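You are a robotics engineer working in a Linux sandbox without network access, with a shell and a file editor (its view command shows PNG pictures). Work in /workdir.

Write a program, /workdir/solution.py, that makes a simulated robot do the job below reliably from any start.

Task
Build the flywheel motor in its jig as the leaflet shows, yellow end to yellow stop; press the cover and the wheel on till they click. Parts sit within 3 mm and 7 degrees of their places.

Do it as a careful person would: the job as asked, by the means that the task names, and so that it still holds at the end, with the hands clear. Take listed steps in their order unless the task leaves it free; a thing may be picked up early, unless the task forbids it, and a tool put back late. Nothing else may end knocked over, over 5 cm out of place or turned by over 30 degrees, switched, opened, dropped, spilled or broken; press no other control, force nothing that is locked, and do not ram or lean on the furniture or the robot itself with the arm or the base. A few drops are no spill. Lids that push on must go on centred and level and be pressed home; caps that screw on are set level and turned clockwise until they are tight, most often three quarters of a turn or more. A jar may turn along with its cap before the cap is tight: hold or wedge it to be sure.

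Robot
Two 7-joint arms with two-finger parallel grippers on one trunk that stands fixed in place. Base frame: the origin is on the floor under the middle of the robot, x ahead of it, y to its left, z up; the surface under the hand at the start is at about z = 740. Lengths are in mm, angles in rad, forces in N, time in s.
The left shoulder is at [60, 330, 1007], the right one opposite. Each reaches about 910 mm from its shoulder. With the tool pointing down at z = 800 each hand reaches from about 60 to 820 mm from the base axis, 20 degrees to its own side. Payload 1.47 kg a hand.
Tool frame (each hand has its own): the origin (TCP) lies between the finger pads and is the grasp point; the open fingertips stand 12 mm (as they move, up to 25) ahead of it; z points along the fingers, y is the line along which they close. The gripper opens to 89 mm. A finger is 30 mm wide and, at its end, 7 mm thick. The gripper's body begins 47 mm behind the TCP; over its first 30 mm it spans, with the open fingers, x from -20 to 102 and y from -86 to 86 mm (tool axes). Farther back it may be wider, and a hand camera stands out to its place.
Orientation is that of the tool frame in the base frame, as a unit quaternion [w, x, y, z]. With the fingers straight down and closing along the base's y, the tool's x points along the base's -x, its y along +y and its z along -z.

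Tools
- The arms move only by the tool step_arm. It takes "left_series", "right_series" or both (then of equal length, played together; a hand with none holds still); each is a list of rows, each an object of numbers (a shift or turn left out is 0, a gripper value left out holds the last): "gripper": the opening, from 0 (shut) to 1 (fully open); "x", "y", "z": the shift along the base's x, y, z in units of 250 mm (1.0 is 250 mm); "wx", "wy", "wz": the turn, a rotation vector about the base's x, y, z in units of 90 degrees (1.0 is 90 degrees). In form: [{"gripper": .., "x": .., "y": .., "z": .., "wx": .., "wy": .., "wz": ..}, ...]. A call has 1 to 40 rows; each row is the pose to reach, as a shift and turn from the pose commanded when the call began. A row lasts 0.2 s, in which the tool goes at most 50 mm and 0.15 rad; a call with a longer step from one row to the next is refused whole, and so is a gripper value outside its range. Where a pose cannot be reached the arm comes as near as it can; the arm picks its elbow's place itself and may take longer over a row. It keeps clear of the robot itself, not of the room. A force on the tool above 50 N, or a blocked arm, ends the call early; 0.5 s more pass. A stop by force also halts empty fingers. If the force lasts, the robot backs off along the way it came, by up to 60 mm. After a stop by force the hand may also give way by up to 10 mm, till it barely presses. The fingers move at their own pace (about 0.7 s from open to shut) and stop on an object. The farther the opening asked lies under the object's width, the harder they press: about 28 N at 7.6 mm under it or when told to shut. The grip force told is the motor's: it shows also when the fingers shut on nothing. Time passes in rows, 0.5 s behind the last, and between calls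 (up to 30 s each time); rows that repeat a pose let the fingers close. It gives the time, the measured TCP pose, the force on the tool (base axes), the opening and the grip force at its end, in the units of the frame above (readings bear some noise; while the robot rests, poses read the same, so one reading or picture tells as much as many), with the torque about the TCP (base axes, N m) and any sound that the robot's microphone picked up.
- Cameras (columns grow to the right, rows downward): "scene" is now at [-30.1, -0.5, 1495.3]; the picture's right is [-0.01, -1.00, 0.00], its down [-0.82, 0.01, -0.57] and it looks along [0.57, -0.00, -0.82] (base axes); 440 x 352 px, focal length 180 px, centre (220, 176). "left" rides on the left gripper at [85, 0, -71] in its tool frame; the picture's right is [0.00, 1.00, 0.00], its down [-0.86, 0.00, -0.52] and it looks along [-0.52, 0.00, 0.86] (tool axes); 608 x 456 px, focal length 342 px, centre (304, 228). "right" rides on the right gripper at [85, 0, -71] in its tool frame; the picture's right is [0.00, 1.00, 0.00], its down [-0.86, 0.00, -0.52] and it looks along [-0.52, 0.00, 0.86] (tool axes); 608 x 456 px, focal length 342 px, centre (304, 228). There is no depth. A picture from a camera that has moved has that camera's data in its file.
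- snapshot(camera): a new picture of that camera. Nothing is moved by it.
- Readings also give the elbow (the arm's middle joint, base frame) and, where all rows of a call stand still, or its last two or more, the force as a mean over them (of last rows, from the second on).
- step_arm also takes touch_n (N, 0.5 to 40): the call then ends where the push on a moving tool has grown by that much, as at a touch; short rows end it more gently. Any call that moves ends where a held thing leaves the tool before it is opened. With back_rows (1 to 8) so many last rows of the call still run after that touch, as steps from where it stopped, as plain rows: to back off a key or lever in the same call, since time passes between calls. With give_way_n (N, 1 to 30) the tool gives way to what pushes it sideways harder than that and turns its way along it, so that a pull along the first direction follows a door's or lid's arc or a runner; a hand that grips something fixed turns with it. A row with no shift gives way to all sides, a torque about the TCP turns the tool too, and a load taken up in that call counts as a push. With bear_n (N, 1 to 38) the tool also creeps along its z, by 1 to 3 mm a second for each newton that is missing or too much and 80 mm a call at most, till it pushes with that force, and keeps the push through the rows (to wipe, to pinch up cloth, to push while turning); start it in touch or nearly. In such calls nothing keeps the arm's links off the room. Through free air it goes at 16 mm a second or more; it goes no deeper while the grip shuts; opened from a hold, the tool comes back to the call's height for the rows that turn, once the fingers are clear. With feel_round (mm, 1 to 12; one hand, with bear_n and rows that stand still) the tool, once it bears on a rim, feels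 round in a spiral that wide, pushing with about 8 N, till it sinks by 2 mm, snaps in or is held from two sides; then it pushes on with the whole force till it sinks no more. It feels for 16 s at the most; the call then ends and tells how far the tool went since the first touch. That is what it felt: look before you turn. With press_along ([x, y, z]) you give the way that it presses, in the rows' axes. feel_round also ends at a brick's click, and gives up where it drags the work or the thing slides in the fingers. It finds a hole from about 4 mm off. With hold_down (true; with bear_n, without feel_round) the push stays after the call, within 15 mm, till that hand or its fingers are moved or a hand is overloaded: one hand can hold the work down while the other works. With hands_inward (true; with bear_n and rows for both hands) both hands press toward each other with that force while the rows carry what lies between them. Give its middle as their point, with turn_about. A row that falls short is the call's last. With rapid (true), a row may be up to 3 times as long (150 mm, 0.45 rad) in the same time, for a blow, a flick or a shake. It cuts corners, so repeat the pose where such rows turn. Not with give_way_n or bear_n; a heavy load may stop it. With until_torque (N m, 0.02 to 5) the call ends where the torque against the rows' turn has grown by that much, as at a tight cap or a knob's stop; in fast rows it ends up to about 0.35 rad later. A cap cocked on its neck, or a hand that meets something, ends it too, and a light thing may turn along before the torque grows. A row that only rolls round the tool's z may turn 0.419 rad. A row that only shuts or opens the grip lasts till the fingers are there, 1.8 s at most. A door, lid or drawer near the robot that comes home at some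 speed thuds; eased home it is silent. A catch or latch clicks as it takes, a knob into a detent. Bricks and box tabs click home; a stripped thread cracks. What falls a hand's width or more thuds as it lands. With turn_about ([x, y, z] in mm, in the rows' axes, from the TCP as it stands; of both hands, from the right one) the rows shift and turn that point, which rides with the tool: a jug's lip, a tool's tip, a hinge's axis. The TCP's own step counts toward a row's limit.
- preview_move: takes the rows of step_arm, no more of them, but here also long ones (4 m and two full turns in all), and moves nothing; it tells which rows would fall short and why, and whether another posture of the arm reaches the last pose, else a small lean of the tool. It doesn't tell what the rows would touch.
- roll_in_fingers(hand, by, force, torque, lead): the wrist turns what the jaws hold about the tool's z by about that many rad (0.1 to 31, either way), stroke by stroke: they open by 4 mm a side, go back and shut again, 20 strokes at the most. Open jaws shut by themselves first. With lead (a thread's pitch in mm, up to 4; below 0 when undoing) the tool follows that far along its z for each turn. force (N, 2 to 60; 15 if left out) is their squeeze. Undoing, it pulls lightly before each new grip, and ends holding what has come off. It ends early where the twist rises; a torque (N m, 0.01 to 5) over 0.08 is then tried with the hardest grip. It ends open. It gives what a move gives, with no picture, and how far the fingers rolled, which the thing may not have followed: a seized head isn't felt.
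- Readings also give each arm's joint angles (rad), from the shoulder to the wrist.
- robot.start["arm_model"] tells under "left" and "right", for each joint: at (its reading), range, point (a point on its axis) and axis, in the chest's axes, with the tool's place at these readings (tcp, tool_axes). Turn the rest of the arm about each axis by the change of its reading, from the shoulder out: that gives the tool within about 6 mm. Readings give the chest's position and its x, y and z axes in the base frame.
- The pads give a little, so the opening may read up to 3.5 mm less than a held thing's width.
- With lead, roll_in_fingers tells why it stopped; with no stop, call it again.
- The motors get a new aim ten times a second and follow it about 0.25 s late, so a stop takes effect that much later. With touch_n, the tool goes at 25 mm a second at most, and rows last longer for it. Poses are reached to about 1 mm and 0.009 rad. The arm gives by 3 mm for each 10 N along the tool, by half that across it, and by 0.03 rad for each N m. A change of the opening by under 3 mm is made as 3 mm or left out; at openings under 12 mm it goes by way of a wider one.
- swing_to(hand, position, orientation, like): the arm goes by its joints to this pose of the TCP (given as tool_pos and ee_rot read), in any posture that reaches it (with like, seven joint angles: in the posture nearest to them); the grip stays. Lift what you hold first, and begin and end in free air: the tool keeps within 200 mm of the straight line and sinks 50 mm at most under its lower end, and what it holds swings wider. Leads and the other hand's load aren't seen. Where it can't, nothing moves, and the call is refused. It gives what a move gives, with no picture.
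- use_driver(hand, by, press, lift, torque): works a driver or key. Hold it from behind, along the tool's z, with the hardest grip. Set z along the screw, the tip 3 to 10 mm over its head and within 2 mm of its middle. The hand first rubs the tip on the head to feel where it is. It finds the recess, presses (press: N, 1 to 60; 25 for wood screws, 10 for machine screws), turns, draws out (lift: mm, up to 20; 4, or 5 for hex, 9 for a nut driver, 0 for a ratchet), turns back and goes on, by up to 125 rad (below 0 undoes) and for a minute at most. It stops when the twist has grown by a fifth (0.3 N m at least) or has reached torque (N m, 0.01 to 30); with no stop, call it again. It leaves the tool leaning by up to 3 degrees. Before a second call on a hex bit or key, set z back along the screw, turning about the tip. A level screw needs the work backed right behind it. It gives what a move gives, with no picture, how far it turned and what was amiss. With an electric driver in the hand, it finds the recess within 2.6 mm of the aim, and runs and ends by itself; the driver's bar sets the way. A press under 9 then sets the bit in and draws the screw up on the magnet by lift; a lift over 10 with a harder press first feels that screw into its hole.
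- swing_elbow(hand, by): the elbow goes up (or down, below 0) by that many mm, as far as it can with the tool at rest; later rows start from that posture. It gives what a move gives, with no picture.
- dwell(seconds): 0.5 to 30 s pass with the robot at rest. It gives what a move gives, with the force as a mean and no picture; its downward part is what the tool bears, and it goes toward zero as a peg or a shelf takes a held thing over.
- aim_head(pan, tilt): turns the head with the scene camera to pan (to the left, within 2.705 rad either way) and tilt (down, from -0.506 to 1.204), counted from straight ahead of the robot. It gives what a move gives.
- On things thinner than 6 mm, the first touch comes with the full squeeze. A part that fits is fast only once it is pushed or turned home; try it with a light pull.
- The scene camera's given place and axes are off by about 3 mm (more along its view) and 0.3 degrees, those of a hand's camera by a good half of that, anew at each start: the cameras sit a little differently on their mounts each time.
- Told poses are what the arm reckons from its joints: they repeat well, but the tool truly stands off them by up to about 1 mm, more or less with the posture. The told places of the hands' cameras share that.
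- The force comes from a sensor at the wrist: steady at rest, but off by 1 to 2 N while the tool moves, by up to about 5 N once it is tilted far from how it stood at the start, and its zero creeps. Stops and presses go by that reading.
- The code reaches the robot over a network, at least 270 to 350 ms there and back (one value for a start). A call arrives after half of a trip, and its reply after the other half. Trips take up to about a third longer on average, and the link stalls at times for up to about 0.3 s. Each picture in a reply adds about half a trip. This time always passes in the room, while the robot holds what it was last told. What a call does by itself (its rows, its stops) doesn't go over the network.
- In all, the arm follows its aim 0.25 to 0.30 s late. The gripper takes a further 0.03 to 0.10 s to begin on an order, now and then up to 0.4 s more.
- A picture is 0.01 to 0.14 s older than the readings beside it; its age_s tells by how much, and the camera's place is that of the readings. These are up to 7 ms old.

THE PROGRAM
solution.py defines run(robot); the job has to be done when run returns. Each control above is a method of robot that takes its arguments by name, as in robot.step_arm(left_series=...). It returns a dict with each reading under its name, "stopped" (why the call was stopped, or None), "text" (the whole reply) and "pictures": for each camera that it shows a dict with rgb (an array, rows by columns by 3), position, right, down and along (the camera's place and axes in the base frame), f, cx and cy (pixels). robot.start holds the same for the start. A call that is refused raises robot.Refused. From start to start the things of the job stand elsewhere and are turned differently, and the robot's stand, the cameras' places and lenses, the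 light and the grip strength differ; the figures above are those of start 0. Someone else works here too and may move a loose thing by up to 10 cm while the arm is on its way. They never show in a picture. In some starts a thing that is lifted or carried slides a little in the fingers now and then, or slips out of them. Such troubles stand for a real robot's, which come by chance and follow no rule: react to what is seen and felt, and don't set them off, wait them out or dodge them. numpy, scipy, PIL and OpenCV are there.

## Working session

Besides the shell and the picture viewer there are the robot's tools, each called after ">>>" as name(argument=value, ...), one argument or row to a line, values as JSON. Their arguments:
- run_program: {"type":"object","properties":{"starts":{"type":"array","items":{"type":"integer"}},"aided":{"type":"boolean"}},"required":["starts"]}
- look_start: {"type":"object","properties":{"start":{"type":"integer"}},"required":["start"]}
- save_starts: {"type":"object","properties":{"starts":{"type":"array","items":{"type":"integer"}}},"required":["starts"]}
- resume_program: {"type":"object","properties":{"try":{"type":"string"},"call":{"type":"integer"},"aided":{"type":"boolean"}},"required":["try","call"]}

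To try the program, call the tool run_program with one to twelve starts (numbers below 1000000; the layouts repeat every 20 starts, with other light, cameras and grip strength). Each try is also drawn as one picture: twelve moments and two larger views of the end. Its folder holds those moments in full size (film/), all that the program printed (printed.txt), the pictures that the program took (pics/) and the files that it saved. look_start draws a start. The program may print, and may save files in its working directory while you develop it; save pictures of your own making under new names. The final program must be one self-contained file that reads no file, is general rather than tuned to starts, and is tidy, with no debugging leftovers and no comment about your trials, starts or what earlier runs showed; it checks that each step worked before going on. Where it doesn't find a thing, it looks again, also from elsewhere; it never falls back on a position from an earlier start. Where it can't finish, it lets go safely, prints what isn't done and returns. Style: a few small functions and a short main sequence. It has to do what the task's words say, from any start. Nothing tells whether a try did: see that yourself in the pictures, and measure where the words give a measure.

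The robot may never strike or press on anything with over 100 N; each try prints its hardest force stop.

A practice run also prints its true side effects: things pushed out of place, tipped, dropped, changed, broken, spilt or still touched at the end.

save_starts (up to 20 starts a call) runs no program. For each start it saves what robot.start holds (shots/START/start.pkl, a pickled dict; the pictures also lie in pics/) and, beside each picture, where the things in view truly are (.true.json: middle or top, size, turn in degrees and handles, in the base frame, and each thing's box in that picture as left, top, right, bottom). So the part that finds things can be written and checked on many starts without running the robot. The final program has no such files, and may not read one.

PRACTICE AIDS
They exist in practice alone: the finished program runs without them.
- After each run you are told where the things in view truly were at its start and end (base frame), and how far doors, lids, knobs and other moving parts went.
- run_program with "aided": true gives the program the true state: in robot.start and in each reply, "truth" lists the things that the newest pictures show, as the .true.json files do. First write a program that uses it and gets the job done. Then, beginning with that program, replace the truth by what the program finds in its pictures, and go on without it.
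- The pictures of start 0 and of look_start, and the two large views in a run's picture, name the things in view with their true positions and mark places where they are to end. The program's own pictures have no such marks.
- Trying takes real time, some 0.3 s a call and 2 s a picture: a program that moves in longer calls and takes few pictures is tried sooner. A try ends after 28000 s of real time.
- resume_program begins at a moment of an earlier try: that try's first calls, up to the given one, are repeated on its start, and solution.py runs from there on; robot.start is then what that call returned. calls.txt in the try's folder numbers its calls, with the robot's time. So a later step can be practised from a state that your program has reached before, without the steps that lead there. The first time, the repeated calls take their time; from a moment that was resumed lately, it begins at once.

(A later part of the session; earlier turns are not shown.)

```bash
cd /workdir; cat src/main.py; cat src/debug.py; cat src/build.sh
```

```text
"""Builds the flywheel motor in its jig: case, flywheel, gears, collar, cover, wheel.

Lengths are in mm and yaws in degrees. A pose is [x, y, z, yaw], with z at the thing's underside.
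The jig, the case and the cover have their x along their length, away from the yellow end.
"""
from collections import namedtuple

import cv2
import numpy as np
from scipy.ndimage import map_coordinates
from scipy.optimize import least_squares
from scipy.spatial.transform import Rotation

# ---------------------------------------------------------------- the things

TABLE, MAT, PLATE = 740.0, 744.0, 750.0
PINS = [(-33.8, 0.0), (-11.2, 3.1), (11.3, -1.2), (33.9, 0.0)]
ATTEMPTS = 6

# kind: what it looks like; rest: the level it lies on; grip: the fingertips' height on it;
# width: where it is gripped; seat: its place in the case; clear: the level it is carried at.
Part = namedtuple("Part", "name kind side rest grip width seat clear snaps")
PARTS = [
    Part("case", "case", "left", TABLE, 1.5, 54, (0, 0, 0), 780, False),
    Part("flywheel", "flywheel", "right", MAT, 6.5, 11, (*PINS[0], 3.6), 789, False),
    Part("first gear", "gear", "right", MAT, 5.5, 11, (*PINS[1], 10.9), 789, False),
    Part("second gear", "gear", "right", MAT, 5.5, 11, (*PINS[2], 16.2), 789, False),
    Part("drive gear", "drive gear", "right", MAT, 11, 8, (*PINS[3], 20.8), 789, False),
    Part("collar", "collar", "right", MAT, 4, 12, (*PINS[0], 18.8), 804, False),
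    Part("cover", "cover", "left", TABLE, 12, 47, (0, 0, 4.3), 804, True),
    Part("wheel", "wheel", "right", MAT, 2, 46, (*PINS[3], 38.2), 804, True),
]
HEIGHTS = {"cover": 32, "wheel": 15}

# A patch of one tint: its height on the thing, its size (a diameter, or length and width) and
# the widths of the bands inside and outside its edge that are compared.
Patch = namedtuple("Patch", "tint height size inside outside")
LOOKS = {
    "jig": [Patch("wood", 10, (175, 99), 18, 12)],
    "case": [Patch("dark", 7, (120, 54), 27, 14)],
    "tray": [Patch("green", 4, 190, 95, 0)],
    "cover": [Patch("haze", 29, (120, 52), 26, 14)],
    "flywheel": [Patch("brass", 12, 13, 7, 10), Patch("steel", 7, 34, 8, 0)],
    "gear": [Patch("white", 4, 34, 9, 7), Patch("steel", 12, 12, 6, 0)],
    "drive gear": [Patch("red", 4, 34, 17, 7)],
    "collar": [Patch("blue", 8, 14, 7, 6)],
    "wheel": [Patch("yellow", 15, 27, 14, 8), Patch("dark", 15, 44, 7, 0)],
}
# What gives a round part's axis exactly, also between the fingers.
MARKS = {
    "flywheel": Patch("shade", 15, 4.2, 2.1, 1.6),
    "gear": Patch("shade", 13.4, 4.2, 2.1, 1.6),
    "drive gear": Patch("red", 2.7, 35, 3, 3),
    "collar": Patch("shade", 12, 4.2, 2.1, 1.6),
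    "wheel": Patch("yellow", 15, 27, 2, 2),
}


def box(length, width, low, high, x=0.0):
    return np.array([[x + i * length / 2, j * width / 2, z] for i in (-1, 1) for j in (-1, 1) for z in (low, high)])


# The boxes whose outlines give an oblong thing's pose exactly.
BOXES = {
    "jig": [("warm", box(175, 98.7, 0, 10))],
    "case": [("shade", box(119.4, 53.8, 0, 9)), ("warm", box(3.8, 24.4, 9, 9.2, x=-58.3))],
    "cover": [("cool", box(112.6, 46.8, 0, 32))],
}

# What tells the two ends apart (the yellow stop, the yellow end, the hole), and its x.
ENDS = {
    "jig": (Patch("warm", 17, 5, 3, 4), -63.5),
    "case": (Patch("warm", 9, 4, 2, 3), -58.3),
    "cover": (Patch("warm", 31, 10, 5, 4), PINS[3][0]),
}

# Each tint is a function of the logs of red/green, blue/green and brightness, less the table's.
TINTS = {
    "wood": lambda r, b, l: np.clip((r - b - 0.15) / 0.25, 0, 1),
    "dark": lambda r, b, l: np.clip((-l - 0.2) / 0.45, 0, 1),
    "haze": lambda r, b, l: 1.7 * np.clip(np.minimum((b - r + 0.03) / 0.13, (l + 0.7) / 0.2), 0, 1),
    "yellow": lambda r, b, l: np.clip(np.minimum((r - b - 0.3) / 0.3, (0.6 - r) / 0.15), 0, 1),
    "white": lambda r, b, l: np.clip((l + r + b) / 0.45, -1.5, 1.5),
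    "brass": lambda r, b, l: np.clip(np.minimum((r - b - 0.08) / 0.3, (0.6 - r) / 0.15), 0, 1),
    "steel": lambda r, b, l: np.clip(np.minimum((0.5 - abs(r - b)) / 0.3, (l + 1.1) / 0.4), 0, 1),
    "green": lambda r, b, l: np.clip(-np.maximum(r, b) / 0.1, 0, 1),
    "red": lambda r, b, l: np.clip((r - 0.3) / 0.3, 0, 1),
    "blue": lambda r, b, l: np.clip((b - r - 0.15) / 0.35, 0, 1),
    "shade": lambda r, b, l: -2 * np.exp(l / 2),
    "warm": lambda r, b, l: r - b,
    "cool": lambda r, b, l: np.clip(b - r, -0.05, 0.3),
}

# ---------------------------------------------------------------- the hand and its camera, in tool axes

DOWN = Rotation.from_euler("y", 180, degrees=True)
CAMERA_PLACE = np.array([85.0, 0.0, -71.0])
CAMERA_AXES = np.array([[0, 1, 0], [-0.8559, 0, -0.5172], [-0.5172, 0, 0.8559]])
OPEN = 89.0
# An elbow-up posture of the parked arm, from which the wrist has room to turn.
POSTURES = {"left": [0.5, -0.3, -0.3, 1.8, -0.1, 1.7, -2.2], "right": [1.1, -0.5, -0.7, 1.7, -0.3, 1.8, -1.9]}
# The outline of one open finger, and the part of the picture that it fills.
FINGER_EDGES = np.array([
    [[15, -52.16, -2], [15, -52.13, 8]], [[15, -51, 10.4], [15, -46.8, 10.39]],
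    [[9.7, -44.4, 10.2], [-9, -44.4, 10.13]], [[-14.1, -44.4, 5.5], [-14.15, -44.4, -15]],
    [[10, -56.86, -16], [10, -56.76, -3.5]]])
FINGER_PIXELS = np.array([[115, 272], [160, 272], [190, 345], [150, 456], [0, 456], [0, 400]])


class Trouble(Exception):
    """The job cannot go on."""


def turn(yaw):
    return Rotation.from_euler("z", yaw, degrees=True)


def placed(pose, points):
    return pose[:3] + turn(pose[3]).apply(points)


def apart(a, b):
    return np.hypot(*(a[:2] - b[:2]))


def fingertip(opening):
    """How far the fingertips stand ahead of the TCP."""
    return np.sqrt(55 ** 2 - (opening / 2 - 9) ** 2) - 29.7


# ---------------------------------------------------------------- seeing

class View:
    """A picture with its camera's place and axes (rows: right, down, along)."""

    def __init__(self, picture, place, axes, table_colour=None):
        self.place, self.axes = np.array(place, float), np.array(axes, float)
        self.f, self.centre = picture["f"], np.array([picture["cx"], picture["cy"]]) - 0.5
        red, green, blue = cv2.split(np.log(cv2.GaussianBlur(np.float32(picture["rgb"]), (0, 0), 0.8) + 8))
        self.colours = np.dstack([red - green, blue - green, green])
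        if table_colour is None:
            table_colour = np.nanmedian(self.plan(self.colours, [520, 0], TABLE, 250, 4), (0, 1))
        self.table_colour = table_colour
        self.colours -= table_colour

    def project(self, points):
        seen = (points - self.place) @ self.axes.T
        return self.centre + self.f * seen[..., :2] / np.maximum(seen[..., 2:], 1)

    def tint(self, name):
        return TINTS[name](*cv2.split(self.colours))

    def hide(self, pixels):
        cv2.fillConvexPoly(self.colours, cv2.convexHull(np.int32(pixels)), (np.nan,) * 3)

    def plan(self, image, middle, z, reach, cell):
        """The image laid on the level z, indexed [x, y] round middle; NaN where it is not seen."""
        steps = np.arange(-round(reach / cell), round(reach / cell) + 1) * cell
        points = np.stack(np.meshgrid(middle[0] + steps, middle[1] + steps, z, indexing="ij"), -1)
        pixels = np.float32(self.project(points[:, :, 0]))
        return cv2.remap(image, pixels, None, cv2.INTER_LINEAR, borderValue=(np.nan,) * 3)


def sample(image, pixels):
    return map_coordinates(image, [pixels[..., 1], pixels[..., 0]], order=1, cval=np.nan)


def bands(patch, yaw, cell):
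    """Averaging kernels for the band inside a patch's edge and for the band outside it."""
    n = int((np.linalg.norm(patch.size) / 2 + patch.outside) / cell) + 1
    x, y = np.mgrid[-n:n + 1, -n:n + 1] * cell
    if np.isscalar(patch.size):
        beyond = np.hypot(x, y) - patch.size / 2
    else:
        own = (x + 1j * y) * np.exp(-1j * np.radians(yaw))
        beyond = np.maximum(abs(own.real) - patch.size[0] / 2, abs(own.imag) - patch.size[1] / 2)
    for low, high in (-patch.inside, 0), (0, patch.outside):
        band = np.clip((beyond - low) / cell + 0.5, 0, 1) - np.clip((beyond - high) / cell + 0.5, 0, 1)
        yield np.float32(band / max(band.sum(), 1))


def match(views, patches, near, reach, cell):
    """The pose within reach of near at which all views show all patches best, and its score."""
    span = reach + max(np.linalg.norm(p.size) / 2 + p.outside for p in patches)
    plans = [(p, v.plan(v.tint(p.tint), near, near[2] + p.height, span, cell)) for p in patches for v in views]
    n = len(plans[0][1]) // 2
    offsets = np.mgrid[-n:n + 1, -n:n + 1] * cell
    pose, best = None, -np.inf
    for yaw in [0] if np.isscalar(patches[0].size) else range(0, 180, 5):
        score = np.where(np.hypot(*offsets) <= reach, np.inf, -9)
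        for patch, plan in plans:
            inner, outer = bands(patch, yaw, cell)
            score = np.minimum(score, cv2.filter2D(np.nan_to_num(plan, nan=-1), -1, inner)
                               - cv2.filter2D(np.nan_to_num(plan, nan=1), -1, outer))
        if score.max() > best:
            best = score.max()
            _, hills = cv2.connectedComponents(np.uint8(score >= best - 0.08 * abs(best)))
            pose = np.r_[near[:2] + offsets[:, hills == hills.flat[score.argmax()]].mean(1), near[2], yaw]
    return pose, best


def edge_points(view, edges):
    """Points along edges (n x 2 x 3), and the picture's direction to the left of the edge at each."""
    points, normals = [], []
    for start, end in edges:
        du, dv = view.project(end) - view.project(start)
        count = int(np.clip(np.hypot(du, dv) / 3, 1, 40))
        points.append(start + (end - start) * (np.arange(count)[:, None] + 0.5) / count)
        normals.append(np.tile([dv, -du] / np.hypot(du, dv), (count, 1)))
    return np.concatenate(points), np.concatenate(normals)


def steepest_fall(image, pixels, normals, reach):
    """How far along each normal the image falls most steeply; NaN where it does not fall."""
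    steps = np.arange(-reach - 1, reach + 1.1, 0.5)
    profile = sample(image, pixels[:, None] + normals[:, None] * steps[:, None])
    fall = np.nan_to_num(profile[:, :-2] - profile[:, 2:])
    k, rows = fall[:, 1:-1].argmax(1) + 1, np.arange(len(fall))
    before, peak, after = fall[rows, k - 1], fall[rows, k], fall[rows, k + 1]
    between = np.clip(0.5 * (after - before) / np.maximum(2 * peak - before - after, 1e-6), -1, 1)
    return np.where(peak > 0, steps[k + 1] + 0.5 * between, np.nan)


def fit_edges(view, outlines, pivot, slack):
    """Shifts and turns outlines (tint, edges) about pivot onto the picture's edges.

    slack is the expected size of the three shifts and turns (rad). Returns these, and the
    share of the outlines that was seen.
    """
    images = [view.tint(tint) for tint, _ in outlines]
    points, normals = zip(*(edge_points(view, edges) for _, edges in outlines))
    owner = np.concatenate([np.full(len(p), k) for k, p in enumerate(points)])
    points, normals, scale = np.concatenate(points), np.concatenate(normals), np.r_[slack, 0.5]

    def pixels(change):
        motion = change * scale
        moved = pivot + motion[:3] + Rotation.from_rotvec(motion[3:6]).apply(points - pivot)
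        return view.project(moved) + normals * motion[6]

    def misfit(change):
        return np.r_[np.nan_to_num(((pixels(change) - found) * normals).sum(1), nan=9), 0.3 * change]

    change = np.zeros(7)
    for reach in 16, 8, 3, 2:
        found = pixels(change)
        for k, image in enumerate(images):
            own = owner == k
            found[own] += normals[own] * steepest_fall(image, found[own], normals[own], reach)[:, None]
        change = least_squares(misfit, change, loss="cauchy", f_scale=reach / 6).x
    return (change * scale)[:6], np.mean(abs(misfit(change)[:-7]) < 0.7)


def fit_boxes(view, kind, pose, slack=(3, 3, 0, 0, 0, 0.05)):
    """An oblong thing's exact pose, its tilt, and the share of its outline that was seen."""
    outlines = []
    for tint, corners in BOXES[kind]:
        corners = placed(pose, corners)
        hull = corners[cv2.convexHull(np.float32(view.project(corners)), returnPoints=False).ravel()]
        outlines.append((tint, np.stack([hull, np.roll(hull, -1, 0)], 1)))
    motion, share = fit_edges(view, outlines, pose[:3], slack)
    return pose + [*motion[:3], np.degrees(motion[5])], np.degrees(np.hypot(*motion[3:5])), share


def camera_mount(picture):
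    """The hand camera's place and axes, from how it sees the open fingers, and the share seen."""
    view = View(picture, CAMERA_PLACE, CAMERA_AXES, table_colour=np.float32([0, 0, 5]))
    edges = np.concatenate([FINGER_EDGES, FINGER_EDGES[:, ::-1] * [1, -1, 1]])
    return fit_edges(view, [("shade", edges)], CAMERA_PLACE, [3, 3, 3, 0.003, 0.003, 0.003])


def right_way_round(view, kind, pose):
    """The pose, turned round if its yellow end or its hole says so; None if that is unclear."""
    (patch, x), poses = ENDS[kind], [pose, pose + [0, 0, 0, 180]]
    contrasts = [match([view], [patch], placed(trial, [x, 0, 0]), 2, 0.5)[1] for trial in poses]
    return poses[np.argmax(contrasts)] if np.ptp(contrasts) > 0.006 else None


def measure(view, kind, near):
    """The exact pose of a thing that is expected near a pose, or None if it is not there."""
    pose, score = match([view], LOOKS[kind], near, 25, 2 if kind in BOXES else 1)
    if score < 0.4:
        return None
    if kind in MARKS:
        return match([view], [MARKS[kind]], pose, 3, 0.2)[0]
    pose = right_way_round(view, kind, fit_boxes(view, kind, pose)[0])
    if pose is None:
        return None
    pose, _, share = fit_boxes(view, kind, pose)
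    return pose if share > 0.3 else None


# ---------------------------------------------------------------- moving

class Hand:
    """One arm with its tool pointing down. Its yaw is the direction in which its camera looks."""

    def __init__(self, robot, side):
        self.robot, self.side, self.reply = robot, side, robot.start
        self.sign = 1 if side == "left" else -1
        self.shoulder = np.array([60, 330 * self.sign])
        self.mounts, self.table_colour = [], None
        self.table_colour = self.view(robot.start["pictures"][side]).table_colour
        self.take_stock()

    @property
    def place(self):
        return np.array(self.reply[self.side + "_tool_pos"], float)

    @property
    def rotation(self):
        return Rotation.from_quat(np.roll(self.reply[self.side + "_ee_rot"], -1))

    @property
    def opening(self):
        return self.reply[self.side + "_opening"]

    def view(self, picture):
        if self.opening > OPEN - 1 and len(self.mounts) < 7:
            mount, share = camera_mount(picture)
            if share > 0.9:
                self.mounts.append(mount)
        mount = np.median(self.mounts, 0) if self.mounts else np.zeros(6)
        twist = Rotation.from_rotvec(mount[3:]).inv()
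        place = self.place + self.rotation.apply(CAMERA_PLACE - twist.apply(mount[:3]))
        return View(picture, place, (self.rotation * twist).apply(CAMERA_AXES), self.table_colour)

    def look(self):
        return self.view(self.robot.snapshot(camera=self.side)["pictures"][self.side])

    def take_stock(self):
        """Takes the measured pose for the commanded one."""
        self.aim, self.aim_rotation = self.place, self.rotation
        self.yaw = self.wound((self.rotation * DOWN.inv()).as_rotvec(degrees=True)[2])

    def move(self, to, yaw=None, opening=None, step=45, **limits):
        """Goes straight to a place; returns whether it got there without a stop."""
        to, yaw = np.array(to, float), self.yaw if yaw is None else yaw
        way = to - self.aim
        count = int(np.clip(np.ceil(max(np.linalg.norm(way) / step, abs(yaw - self.yaw) / 7.5)), 1, 40))
        rows = []
        for share in np.arange(1, count + 1) / count:
            rotation = turn(self.yaw + share * (yaw - self.yaw)) * DOWN
            values = np.r_[share * way / 250, (rotation * self.aim_rotation.inv()).as_rotvec() / (np.pi / 2)]
            rows.append(dict(zip(("x", "y", "z", "wx", "wy", "wz"), values.tolist())))
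            if opening is not None:
                rows[-1]["gripper"] = min(opening / OPEN, 1.0)
        self.reply = self.robot.step_arm(**{self.side + "_series": rows}, **limits)
        self.aim, self.aim_rotation, self.yaw = to, rotation, yaw
        stopped = self.reply["stopped"]
        if stopped and "row's line" in stopped:
            self.aim = to + way * ((self.place - to) @ way) / (way @ way)
        elif stopped or np.linalg.norm(self.place - to) > 3:
            self.take_stock()
            return False
        return not stopped

    def level(self, z, **how):
        return self.move([*self.aim[:2], z], **how)

    def grip(self, opening):
        self.move(self.aim, opening=opening)

    def feel_round(self):
        self.reply = self.robot.step_arm(**{self.side + "_series": [{}] * 3}, bear_n=5, feel_round=4)
        self.take_stock()

    def travel(self, to, yaw=None, opening=None):
        """Goes to a place with the empty hand, above everything on the table."""
        high = max(to[2], 850)
        for _ in range(3):
            if ((self.aim[2] > 840 or self.level(850)) and self.move([*to[:2], high], yaw, opening)
                    and (high == to[2] or self.move(to, step=20))):
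                return
            if "force" in (self.reply["stopped"] or ""):
                break
        raise Trouble(f"the {self.side} arm was stopped on its way")

    def park(self):
        """Goes up and out of the way, and takes up its usual posture."""
        place, yaw = [420, 300 * self.sign, 1180], 45 * self.sign
        self.level(max(self.aim[2], 850))
        self.move(place, yaw, OPEN)
        orientation = np.roll((turn(yaw) * DOWN).as_quat(), 1).tolist()
        self.reply = self.robot.swing_to(hand=self.side, position=place, orientation=orientation,
                                         like=POSTURES[self.side])
        self.take_stock()

    def wound(self, yaw):
        """The same yaw, counted the way that this wrist turns."""
        return self.sign * ((self.sign * yaw + 40) % 360 - 40)

    def holds(self, part):
        return abs(self.opening - part.width) < 3

    def wrist_yaw(self, pose):
        """The yaw along an oblong thing that keeps the wrist in its range."""
        least = np.degrees(np.arctan2(*(pose[:2] - self.shoulder)[::-1])) + 20
        return least + (pose[3] - least) % 180

    def within_reach(self, place):
        """The nearest place on the level that the raised hand reaches with ease."""
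        out = place - self.shoulder
        return self.shoulder + out * min(1, 560 / np.linalg.norm(out))


# ---------------------------------------------------------------- the steps

def overview(robot, kind, near):
    """The rough pose of the jig or the tray, from the head's camera."""
    for pan in 0, -0.3, 0.3:
        robot.aim_head(pan=pan, tilt=0.95)
        picture = robot.snapshot(camera="scene")["pictures"]["scene"]
        scene = View(picture, picture["position"], [picture[axis] for axis in ("right", "down", "along")])
        pose, score = match([scene], LOOKS[kind], np.array([*near, TABLE]), 220, 4)
        if score > 0.4:
            return pose
    raise Trouble(f"the {kind} is not to be seen")


def survey(hand, jig):
    """The jig's exact pose as this hand sees it."""
    yaw = 90 * hand.sign + (jig[3] % 180 - 90)
    for back, z in (12, 850), (12, 850), (30, 880), (10, 900):
        hand.travel(placed(np.r_[jig[:2], 0, yaw], [-back, 0, z]), yaw, OPEN)
        pose = measure(hand.look(), "jig", jig)
        if pose is not None and apart(pose, jig) < 4:
            return pose
        jig = jig if pose is None else pose
    raise Trouble("the jig cannot be made out")


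def search(hand, part, jig, near):
    """A loose part's rough pose. Two views must agree, so that what the leaflet pictures does not count."""
    found, best = None, 0.5
    for dx, before, z, reach in (0, 50, 1000, 120), (-40, 160, 1040, 120), (0, -60, 1040, 220), (-100, 60, 1060, 260):
        x, y = hand.within_reach(near[:2] + [dx, -before * hand.sign])
        views = []
        for side in 50, -50:
            hand.travel([x + side, y, z], 90 * hand.sign, OPEN)
            views.append(hand.look())
            views[-1].hide(FINGER_PIXELS)
            views[-1].hide([608, 0] + FINGER_PIXELS * [-1, 1])
            views[-1].hide(views[-1].project(placed(jig, box(120, 54, 10, 50))))
        oblong = part.kind in BOXES
        pose, score = match(views, LOOKS[part.kind], np.r_[near[:2], part.rest], reach + 160 * oblong, 4 if oblong else 2)
        if score > best:
            found, best = pose, score
        if best > 0.6:
            break
    if found is None:
        raise Trouble(f"the {part.name} is not to be found")
    return found


def hover(hand, part, pose):
    """Looks at a part from just above it; gives its exact pose, or None if it is gone."""
    yaw = hand.wrist_yaw(pose) if part.kind in BOXES else -90
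    hand.travel([*pose[:2], 800], yaw, OPEN)
    return measure(hand.look(), part.kind, pose)


def in_hand(hand, part, expected):
    """The held part's pose from the tool; a round part's axis is looked at anew."""
    view = hand.look()
    if part.kind not in MARKS:
        return expected
    near = placed(np.r_[hand.place, hand.yaw], expected[:3])
    pose, score = match([view], [MARKS[part.kind]], near, 4, 0.2)
    return np.r_[turn(-hand.yaw).apply(pose[:3] - hand.place), 0]


def pick(hand, part, pose):
    """Grips a part; gives its pose from the tool, or None."""
    yaw = hand.wrist_yaw(pose) if part.kind in BOXES else hand.yaw
    hand.move([*pose[:2], hand.aim[2]], yaw, part.width + 17)
    if not hand.level(pose[2] + part.grip + fingertip(part.width), step=3, touch_n=5):
        return None
    along = turn(-yaw).apply(pose[:3] - hand.place) * [1, 0, 1]
    hand.grip(0)
    if not hand.holds(part):
        hand.grip(part.width + 17)
        return None
    return in_hand(hand, part, np.r_[along, pose[3] - yaw if part.kind in BOXES else 0])


def carry(hand, part, held, target):
    """Brings a held part over the pose target; gives the tool's height for it to be there."""
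    yaw = hand.wound(target[3] - held[3])
    goal = target[:3] - turn(yaw).apply(held[:3])
    high = part.clear - held[2]
    if hand.aim[2] < high - 1:
        hand.level(high, step=10)
    if hand.holds(part):
        hand.move([*goal[:2], high], yaw, step=25)
    return goal[2]


def lower(hand, z):
    """Lowers the hand till it touches; tells whether that was at the height z."""
    hand.level(z - 3, step=1.5, touch_n=4)
    return hand.place[2] < z + 2


def insert(hand, part, held, seat):
    """Sets a held part down in its seat, feeling for the way in; tells whether it got there."""
    z = carry(hand, part, held, seat)
    if hand.holds(part):
        now = in_hand(hand, part, held)
        if apart(now, held) > 0.5:
            z = carry(hand, part, now, seat)
    if not hand.holds(part):
        return False
    lower(hand, z)
    for _ in range(3):
        before = hand.place[2]
        if before < z + 2 or not hand.holds(part):
            break
        hand.feel_round()
        if hand.place[2] > before - 1:
            break
    return hand.holds(part) and hand.place[2] < z + 2


def press(hand, part, seat):
    """Presses a part home with the shut fingertips; tells whether it snapped in."""
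    top = seat[2] + HEIGHTS[part.kind] + fingertip(0)
    hand.level(top + 25, step=10)
    hand.move([*seat[:2], top + 25], opening=0)
    hand.level(top + 6, step=10)
    heard = False
    for force in 22, 32, 39:
        hand.level(top - 28, step=1, touch_n=force)
        heard = "snap" in hand.reply["text"]
        if heard:
            break
    hand.level(top + 25, step=10)
    return heard


def mount(hand, part, jig, near):
    for attempt in range(ATTEMPTS):
        jig = survey(hand, jig)
        seat = np.r_[placed(jig, np.add(part.seat, [0, 0, PLATE - TABLE])), jig[3]]
        pose = hover(hand, part, search(hand, part, jig, near))
        held = None if pose is None else pick(hand, part, pose)
        if held is None:
            continue
        origin = np.r_[pose[:3], hand.yaw + held[3]]
        if insert(hand, part, held, seat):
            hand.grip(part.width + 10)
            if part.snaps and not press(hand, part, seat):
                raise Trouble(f"the {part.name} did not click")
            return jig
        if hand.holds(part):
            lower(hand, carry(hand, part, held, origin))
            hand.grip(part.width + 14)
    raise Trouble(f"the {part.name} did not go on")


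def run(robot):
    hands = {side: Hand(robot, side) for side in ("left", "right")}
    hand = hands["left"]
    try:
        for side in hands:
            hands[side].park()
        jig = overview(robot, "jig", [530, 0])
        tray = overview(robot, "tray", jig[:2] + [0, -250])
        for part in PARTS:
            if hand.side != part.side:
                hand.park()
            hand = hands[part.side]
            jig = mount(hand, part, jig, tray if part.rest == MAT else jig + [-20, 200, 0, 0])
        survey(hand, jig)
    except (Trouble, robot.Refused) as trouble:
        print("Not done:", trouble)
    hand.park()


# ======== debugging hooks (development only)
import pickle, sys, inspect
np.set_printoptions(precision=2, suppress=True, linewidth=200)
LOG = []
_F = open('dbg.txt', 'w')
def _p(*a): print(*a, file=_F, flush=True)
def _stack():
    fs = [f for f in inspect.stack(0) if f.filename == inspect.stack(0)[0].filename and not f.function.startswith('_') and f.function not in ('run', '<module>')]
    part = next((f.frame.f_locals['part'].name for f in fs if 'part' in f.frame.f_locals), '')
    return part + ':' + '<'.join(f.function for f in fs[:3])
def _look(self):
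    r = self.robot.snapshot(camera=self.side); pic = r['pictures'][self.side]; v = self.view(pic)
    LOG.append(dict(tag=_stack(), side=self.side, png=cv2.imencode('.png', pic['rgb'])[1], f=pic['f'], cx=pic['cx'], cy=pic['cy'], place=v.place, axes=v.axes, table=v.table_colour,
                    tool=self.place, q=self.reply[self.side + '_ee_rot'], yaw=self.yaw, opening=self.opening, truth=r.get('truth'), mounts=list(self.mounts)))
    _p('  look', len(LOG) - 1, LOG[-1]['tag'])
    return v
Hand.look = _look
_move0 = Hand.move
def _move(self, to, yaw=None, opening=None, step=45, **kw):
    ok = _move0(self, to, yaw, opening, step, **kw); r = self.reply; k = self.side + '_'
    extra = [l for l in r['text'].split('\n') if l and not l.startswith(('left_', 'right_', 'time_s', 'chest', 'head pan', 'left joints', 'right joints', 'stopped', 'truth'))]
    stop = (r['stopped'] or '').replace('the force on the tool changed by as much as was asked', 'touch').replace("; the commanded pose now lies on the row's line, as far along as the tool got", '')
    _p('%5.0f %s %-28s to %s yaw %.1f err %s F %s op %.1f q %s el %s %s %s %s' % (r['time_s'], self.side[0], _stack()[:28], np.round(to, 1), self.yaw, np.round(self.place - np.array(to), 1), r[k + 'wrist_force'], self.opening,
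          ','.join('%.1f' % q for q in r[k + 'joint angles']), np.round(r[k + 'elbow'])[1:].astype(int), kw or '', stop and 'STOP ' + stop, extra or ''))
    return ok
Hand.move = _move
_feel0 = Hand.feel_round
def _feel(self):
    _feel0(self); r = self.reply
    _p('%5.0f FEEL at' % r['time_s'], self.place, r[self.side + '_wrist_force'], self.opening, (r['stopped'] or '')[:90], [l for l in r['text'].split('\n') if 'first touch' in l or 'heard' in l])
Hand.feel_round = _feel
_park0 = Hand.park
def _park(self):
    _park0(self); r = self.reply
    _p('%5.0f PARK' % r['time_s'], self.side, self.place, round(self.yaw, 1), np.round(r[self.side + '_joint angles'], 1), r['stopped'])
Hand.park = _park
def _wrap(name):
    f = globals()[name]
    def _g(*a, **k):
        out = f(*a, **k)
        if True:
            what = [x if isinstance(x, str) else x.name if isinstance(x, Part) else x[0].tint for x in a if isinstance(x, (str, Part)) or isinstance(x, list) and isinstance(x[0], Patch)]
            _p('     ', name, *what, *[np.round(o, 2) if isinstance(o, (np.ndarray, float, np.floating)) else o for o in (out if isinstance(out, tuple) else [out])])
        return out
    globals()[name] = _g
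for _n in ('match', 'fit_boxes', 'camera_mount', 'in_hand', 'insert', 'press'): _wrap(_n)
_run0 = run
def run(robot):
    try: _run0(robot)
    finally: pickle.dump(LOG, open('log.pkl', 'wb'))
#!/bin/bash
cd /workdir/src
if [ "$1" = clean ]; then cp main.py ../solution.py; else cat main.py debug.py > ../solution.py; fi
```

>>> run_program(
  starts=[112,1,3,6],
  aided=true,
)

```text
start 112: the program ran to its end; ended at 694 s after 288 calls; force stops 0; side effects: none; picture: runs/019_start112/film.png
truly, at the start (base frame, mm): motor case middle [707.0, 221.0, 755.0], turned 67.0 degrees; flywheel middle [651.0, -160.0, 751.0], turned -79.0 degrees; double gear middle [664.0, -219.0, 750.0], turned -39.0 degrees; double gear middle [584.0, -175.0, 750.0], turned 1.0 degrees; drive gear middle [673.0, -278.0, 757.0], turned 41.0 degrees; collar middle [594.0, -230.0, 750.0], turned -79.0 degrees; motor cover middle [486.0, 181.0, 756.0], turned 173.0 degrees; road wheel middle [606.0, -287.0, 751.0], turned -79.0 degrees; blue cub middle [569.0, -650.0, 762.0], turned -90.0 degrees; yellow cub middle [569.0, -700.0, 762.0], turned -76.0 degrees; cub tray middle [570.0, -700.0, 748.0], turned -90.0 degrees
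truly, at the end (base frame, mm): motor case middle [600.0, 9.0, 765.0], turned -90.0 degrees; flywheel middle [600.0, 43.0, 761.0], turned -67.0 degrees; double gear middle [602.0, 20.0, 767.0], turned -38.0 degrees; double gear middle [598.0, -2.0, 772.0], turned -9.0 degrees; drive gear middle [600.0, -25.0, 784.0], turned -6.0 degrees; collar middle [598.0, -230.0, 750.0], turned -68.0 degrees; motor cover middle [486.0, 181.0, 756.0], turned 173.0 degrees; road wheel middle [606.0, -287.0, 751.0], turned -79.0 degrees
Not done: the collar did not go on

start 1: the program ran to its end; ended at 356 s after 189 calls; force stops 0; side effects: none; picture: runs/019_start1/film.png
truly, at the start (base frame, mm): motor case middle [573.0, 144.0, 755.0], turned 103.0 degrees; flywheel middle [584.0, -246.0, 751.0], turned -94.0 degrees; double gear middle [581.0, -306.0, 750.0], turned -54.0 degrees; double gear middle [516.0, -243.0, 750.0], turned -14.0 degrees; drive gear middle [573.0, -366.0, 757.0], turned 26.0 degrees; collar middle [511.0, -298.0, 750.0], turned -94.0 degrees; motor cover middle [540.0, 279.0, 756.0], turned 8.0 degrees; road wheel middle [507.0, -356.0, 751.0], turned -94.0 degrees; gear tray middle [546.0, -303.0, 748.0], turned -94.0 degrees
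truly, at the end (base frame, mm): motor case middle [550.0, -40.0, 765.0], turned -90.0 degrees; flywheel middle [550.0, -6.0, 761.0], turned -95.0 degrees; double gear middle [554.0, -29.0, 767.0], turned -55.0 degrees; double gear middle [549.0, -52.0, 772.0], turned -15.0 degrees; drive gear middle [551.0, -75.0, 784.0], turned 26.0 degrees; collar middle [550.0, -6.0, 775.0], turned -95.0 degrees; motor cover middle [550.0, -40.0, 769.0], turned -90.0 degrees; road wheel middle [550.0, -5.0, 793.0], turned 85.0 degrees
Not done: the wheel did not click

start 3: the program ran to its end; ended at 207 s after 119 calls; force stops 0; side effects: none; picture: runs/019_start3/film.png
truly, at the start (base frame, mm): motor case middle [540.0, 305.0, 755.0], turned 156.0 degrees; flywheel middle [606.0, -159.0, 751.0], turned -109.0 degrees; double gear middle [589.0, -217.0, 750.0], turned -69.0 degrees; double gear middle [541.0, -139.0, 750.0], turned -29.0 degrees; drive gear middle [567.0, -273.0, 757.0], turned 11.0 degrees; collar middle [523.0, -191.0, 750.0], turned -109.0 degrees; motor cover middle [513.0, 154.0, 756.0], turned 64.0 degrees; road wheel middle [505.0, -247.0, 751.0], turned -109.0 degrees; gear tray middle [556.0, -206.0, 748.0], turned -109.0 degrees; leaflet middle [908.0, 81.0, 873.0], turned -81.0 degrees
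truly, at the end (base frame, mm): motor case middle [611.0, -191.0, 769.0], turned -88.0 degrees; flywheel middle [610.0, -159.0, 760.0], turned -117.0 degrees; double gear middle [589.0, -217.0, 750.0], turned -69.0 degrees; double gear middle [541.0, -139.0, 750.0], turned -29.0 degrees; drive gear middle [567.0, -273.0, 757.0], turned 11.0 degrees; collar middle [523.0, -191.0, 750.0], turned -109.0 degrees; motor cover middle [513.0, 154.0, 756.0], turned 64.0 degrees; road wheel middle [505.0, -247.0, 751.0], turned -109.0 degrees
Not done: the flywheel did not go on

start 6: the program ran to its end; ended at 353 s after 188 calls; force stops 0; side effects: none; picture: runs/019_start6/film.png
truly, at the start (base frame, mm): motor case middle [556.0, 304.0, 755.0], turned 171.0 degrees; flywheel middle [549.0, -180.0, 751.0], turned -87.0 degrees; double gear middle [554.0, -240.0, 750.0], turned -47.0 degrees; double gear middle [481.0, -185.0, 750.0], turned -7.0 degrees; drive gear middle [555.0, -300.0, 757.0], turned 33.0 degrees; collar middle [483.0, -240.0, 750.0], turned -87.0 degrees; motor cover middle [407.0, 92.0, 756.0], turned 116.0 degrees; road wheel middle [488.0, -299.0, 751.0], turned -87.0 degrees; gear tray middle [519.0, -241.0, 748.0], turned -87.0 degrees; leaflet middle [793.0, 37.0, 873.0], turned -80.0 degrees
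truly, at the end (base frame, mm): motor case middle [550.0, 60.0, 765.0], turned -90.0 degrees; flywheel middle [550.0, 94.0, 761.0], turned -87.0 degrees; double gear middle [553.0, 71.0, 767.0], turned -47.0 degrees; double gear middle [549.0, 49.0, 772.0], turned -7.0 degrees; drive gear middle [550.0, 26.0, 784.0], turned 33.0 degrees; collar middle [550.0, 94.0, 775.0], turned -87.0 degrees; motor cover middle [550.0, 60.0, 769.0], turned -90.0 degrees; road wheel middle [551.0, 95.0, 793.0], turned 93.0 degrees
Not done: the wheel did not click
```

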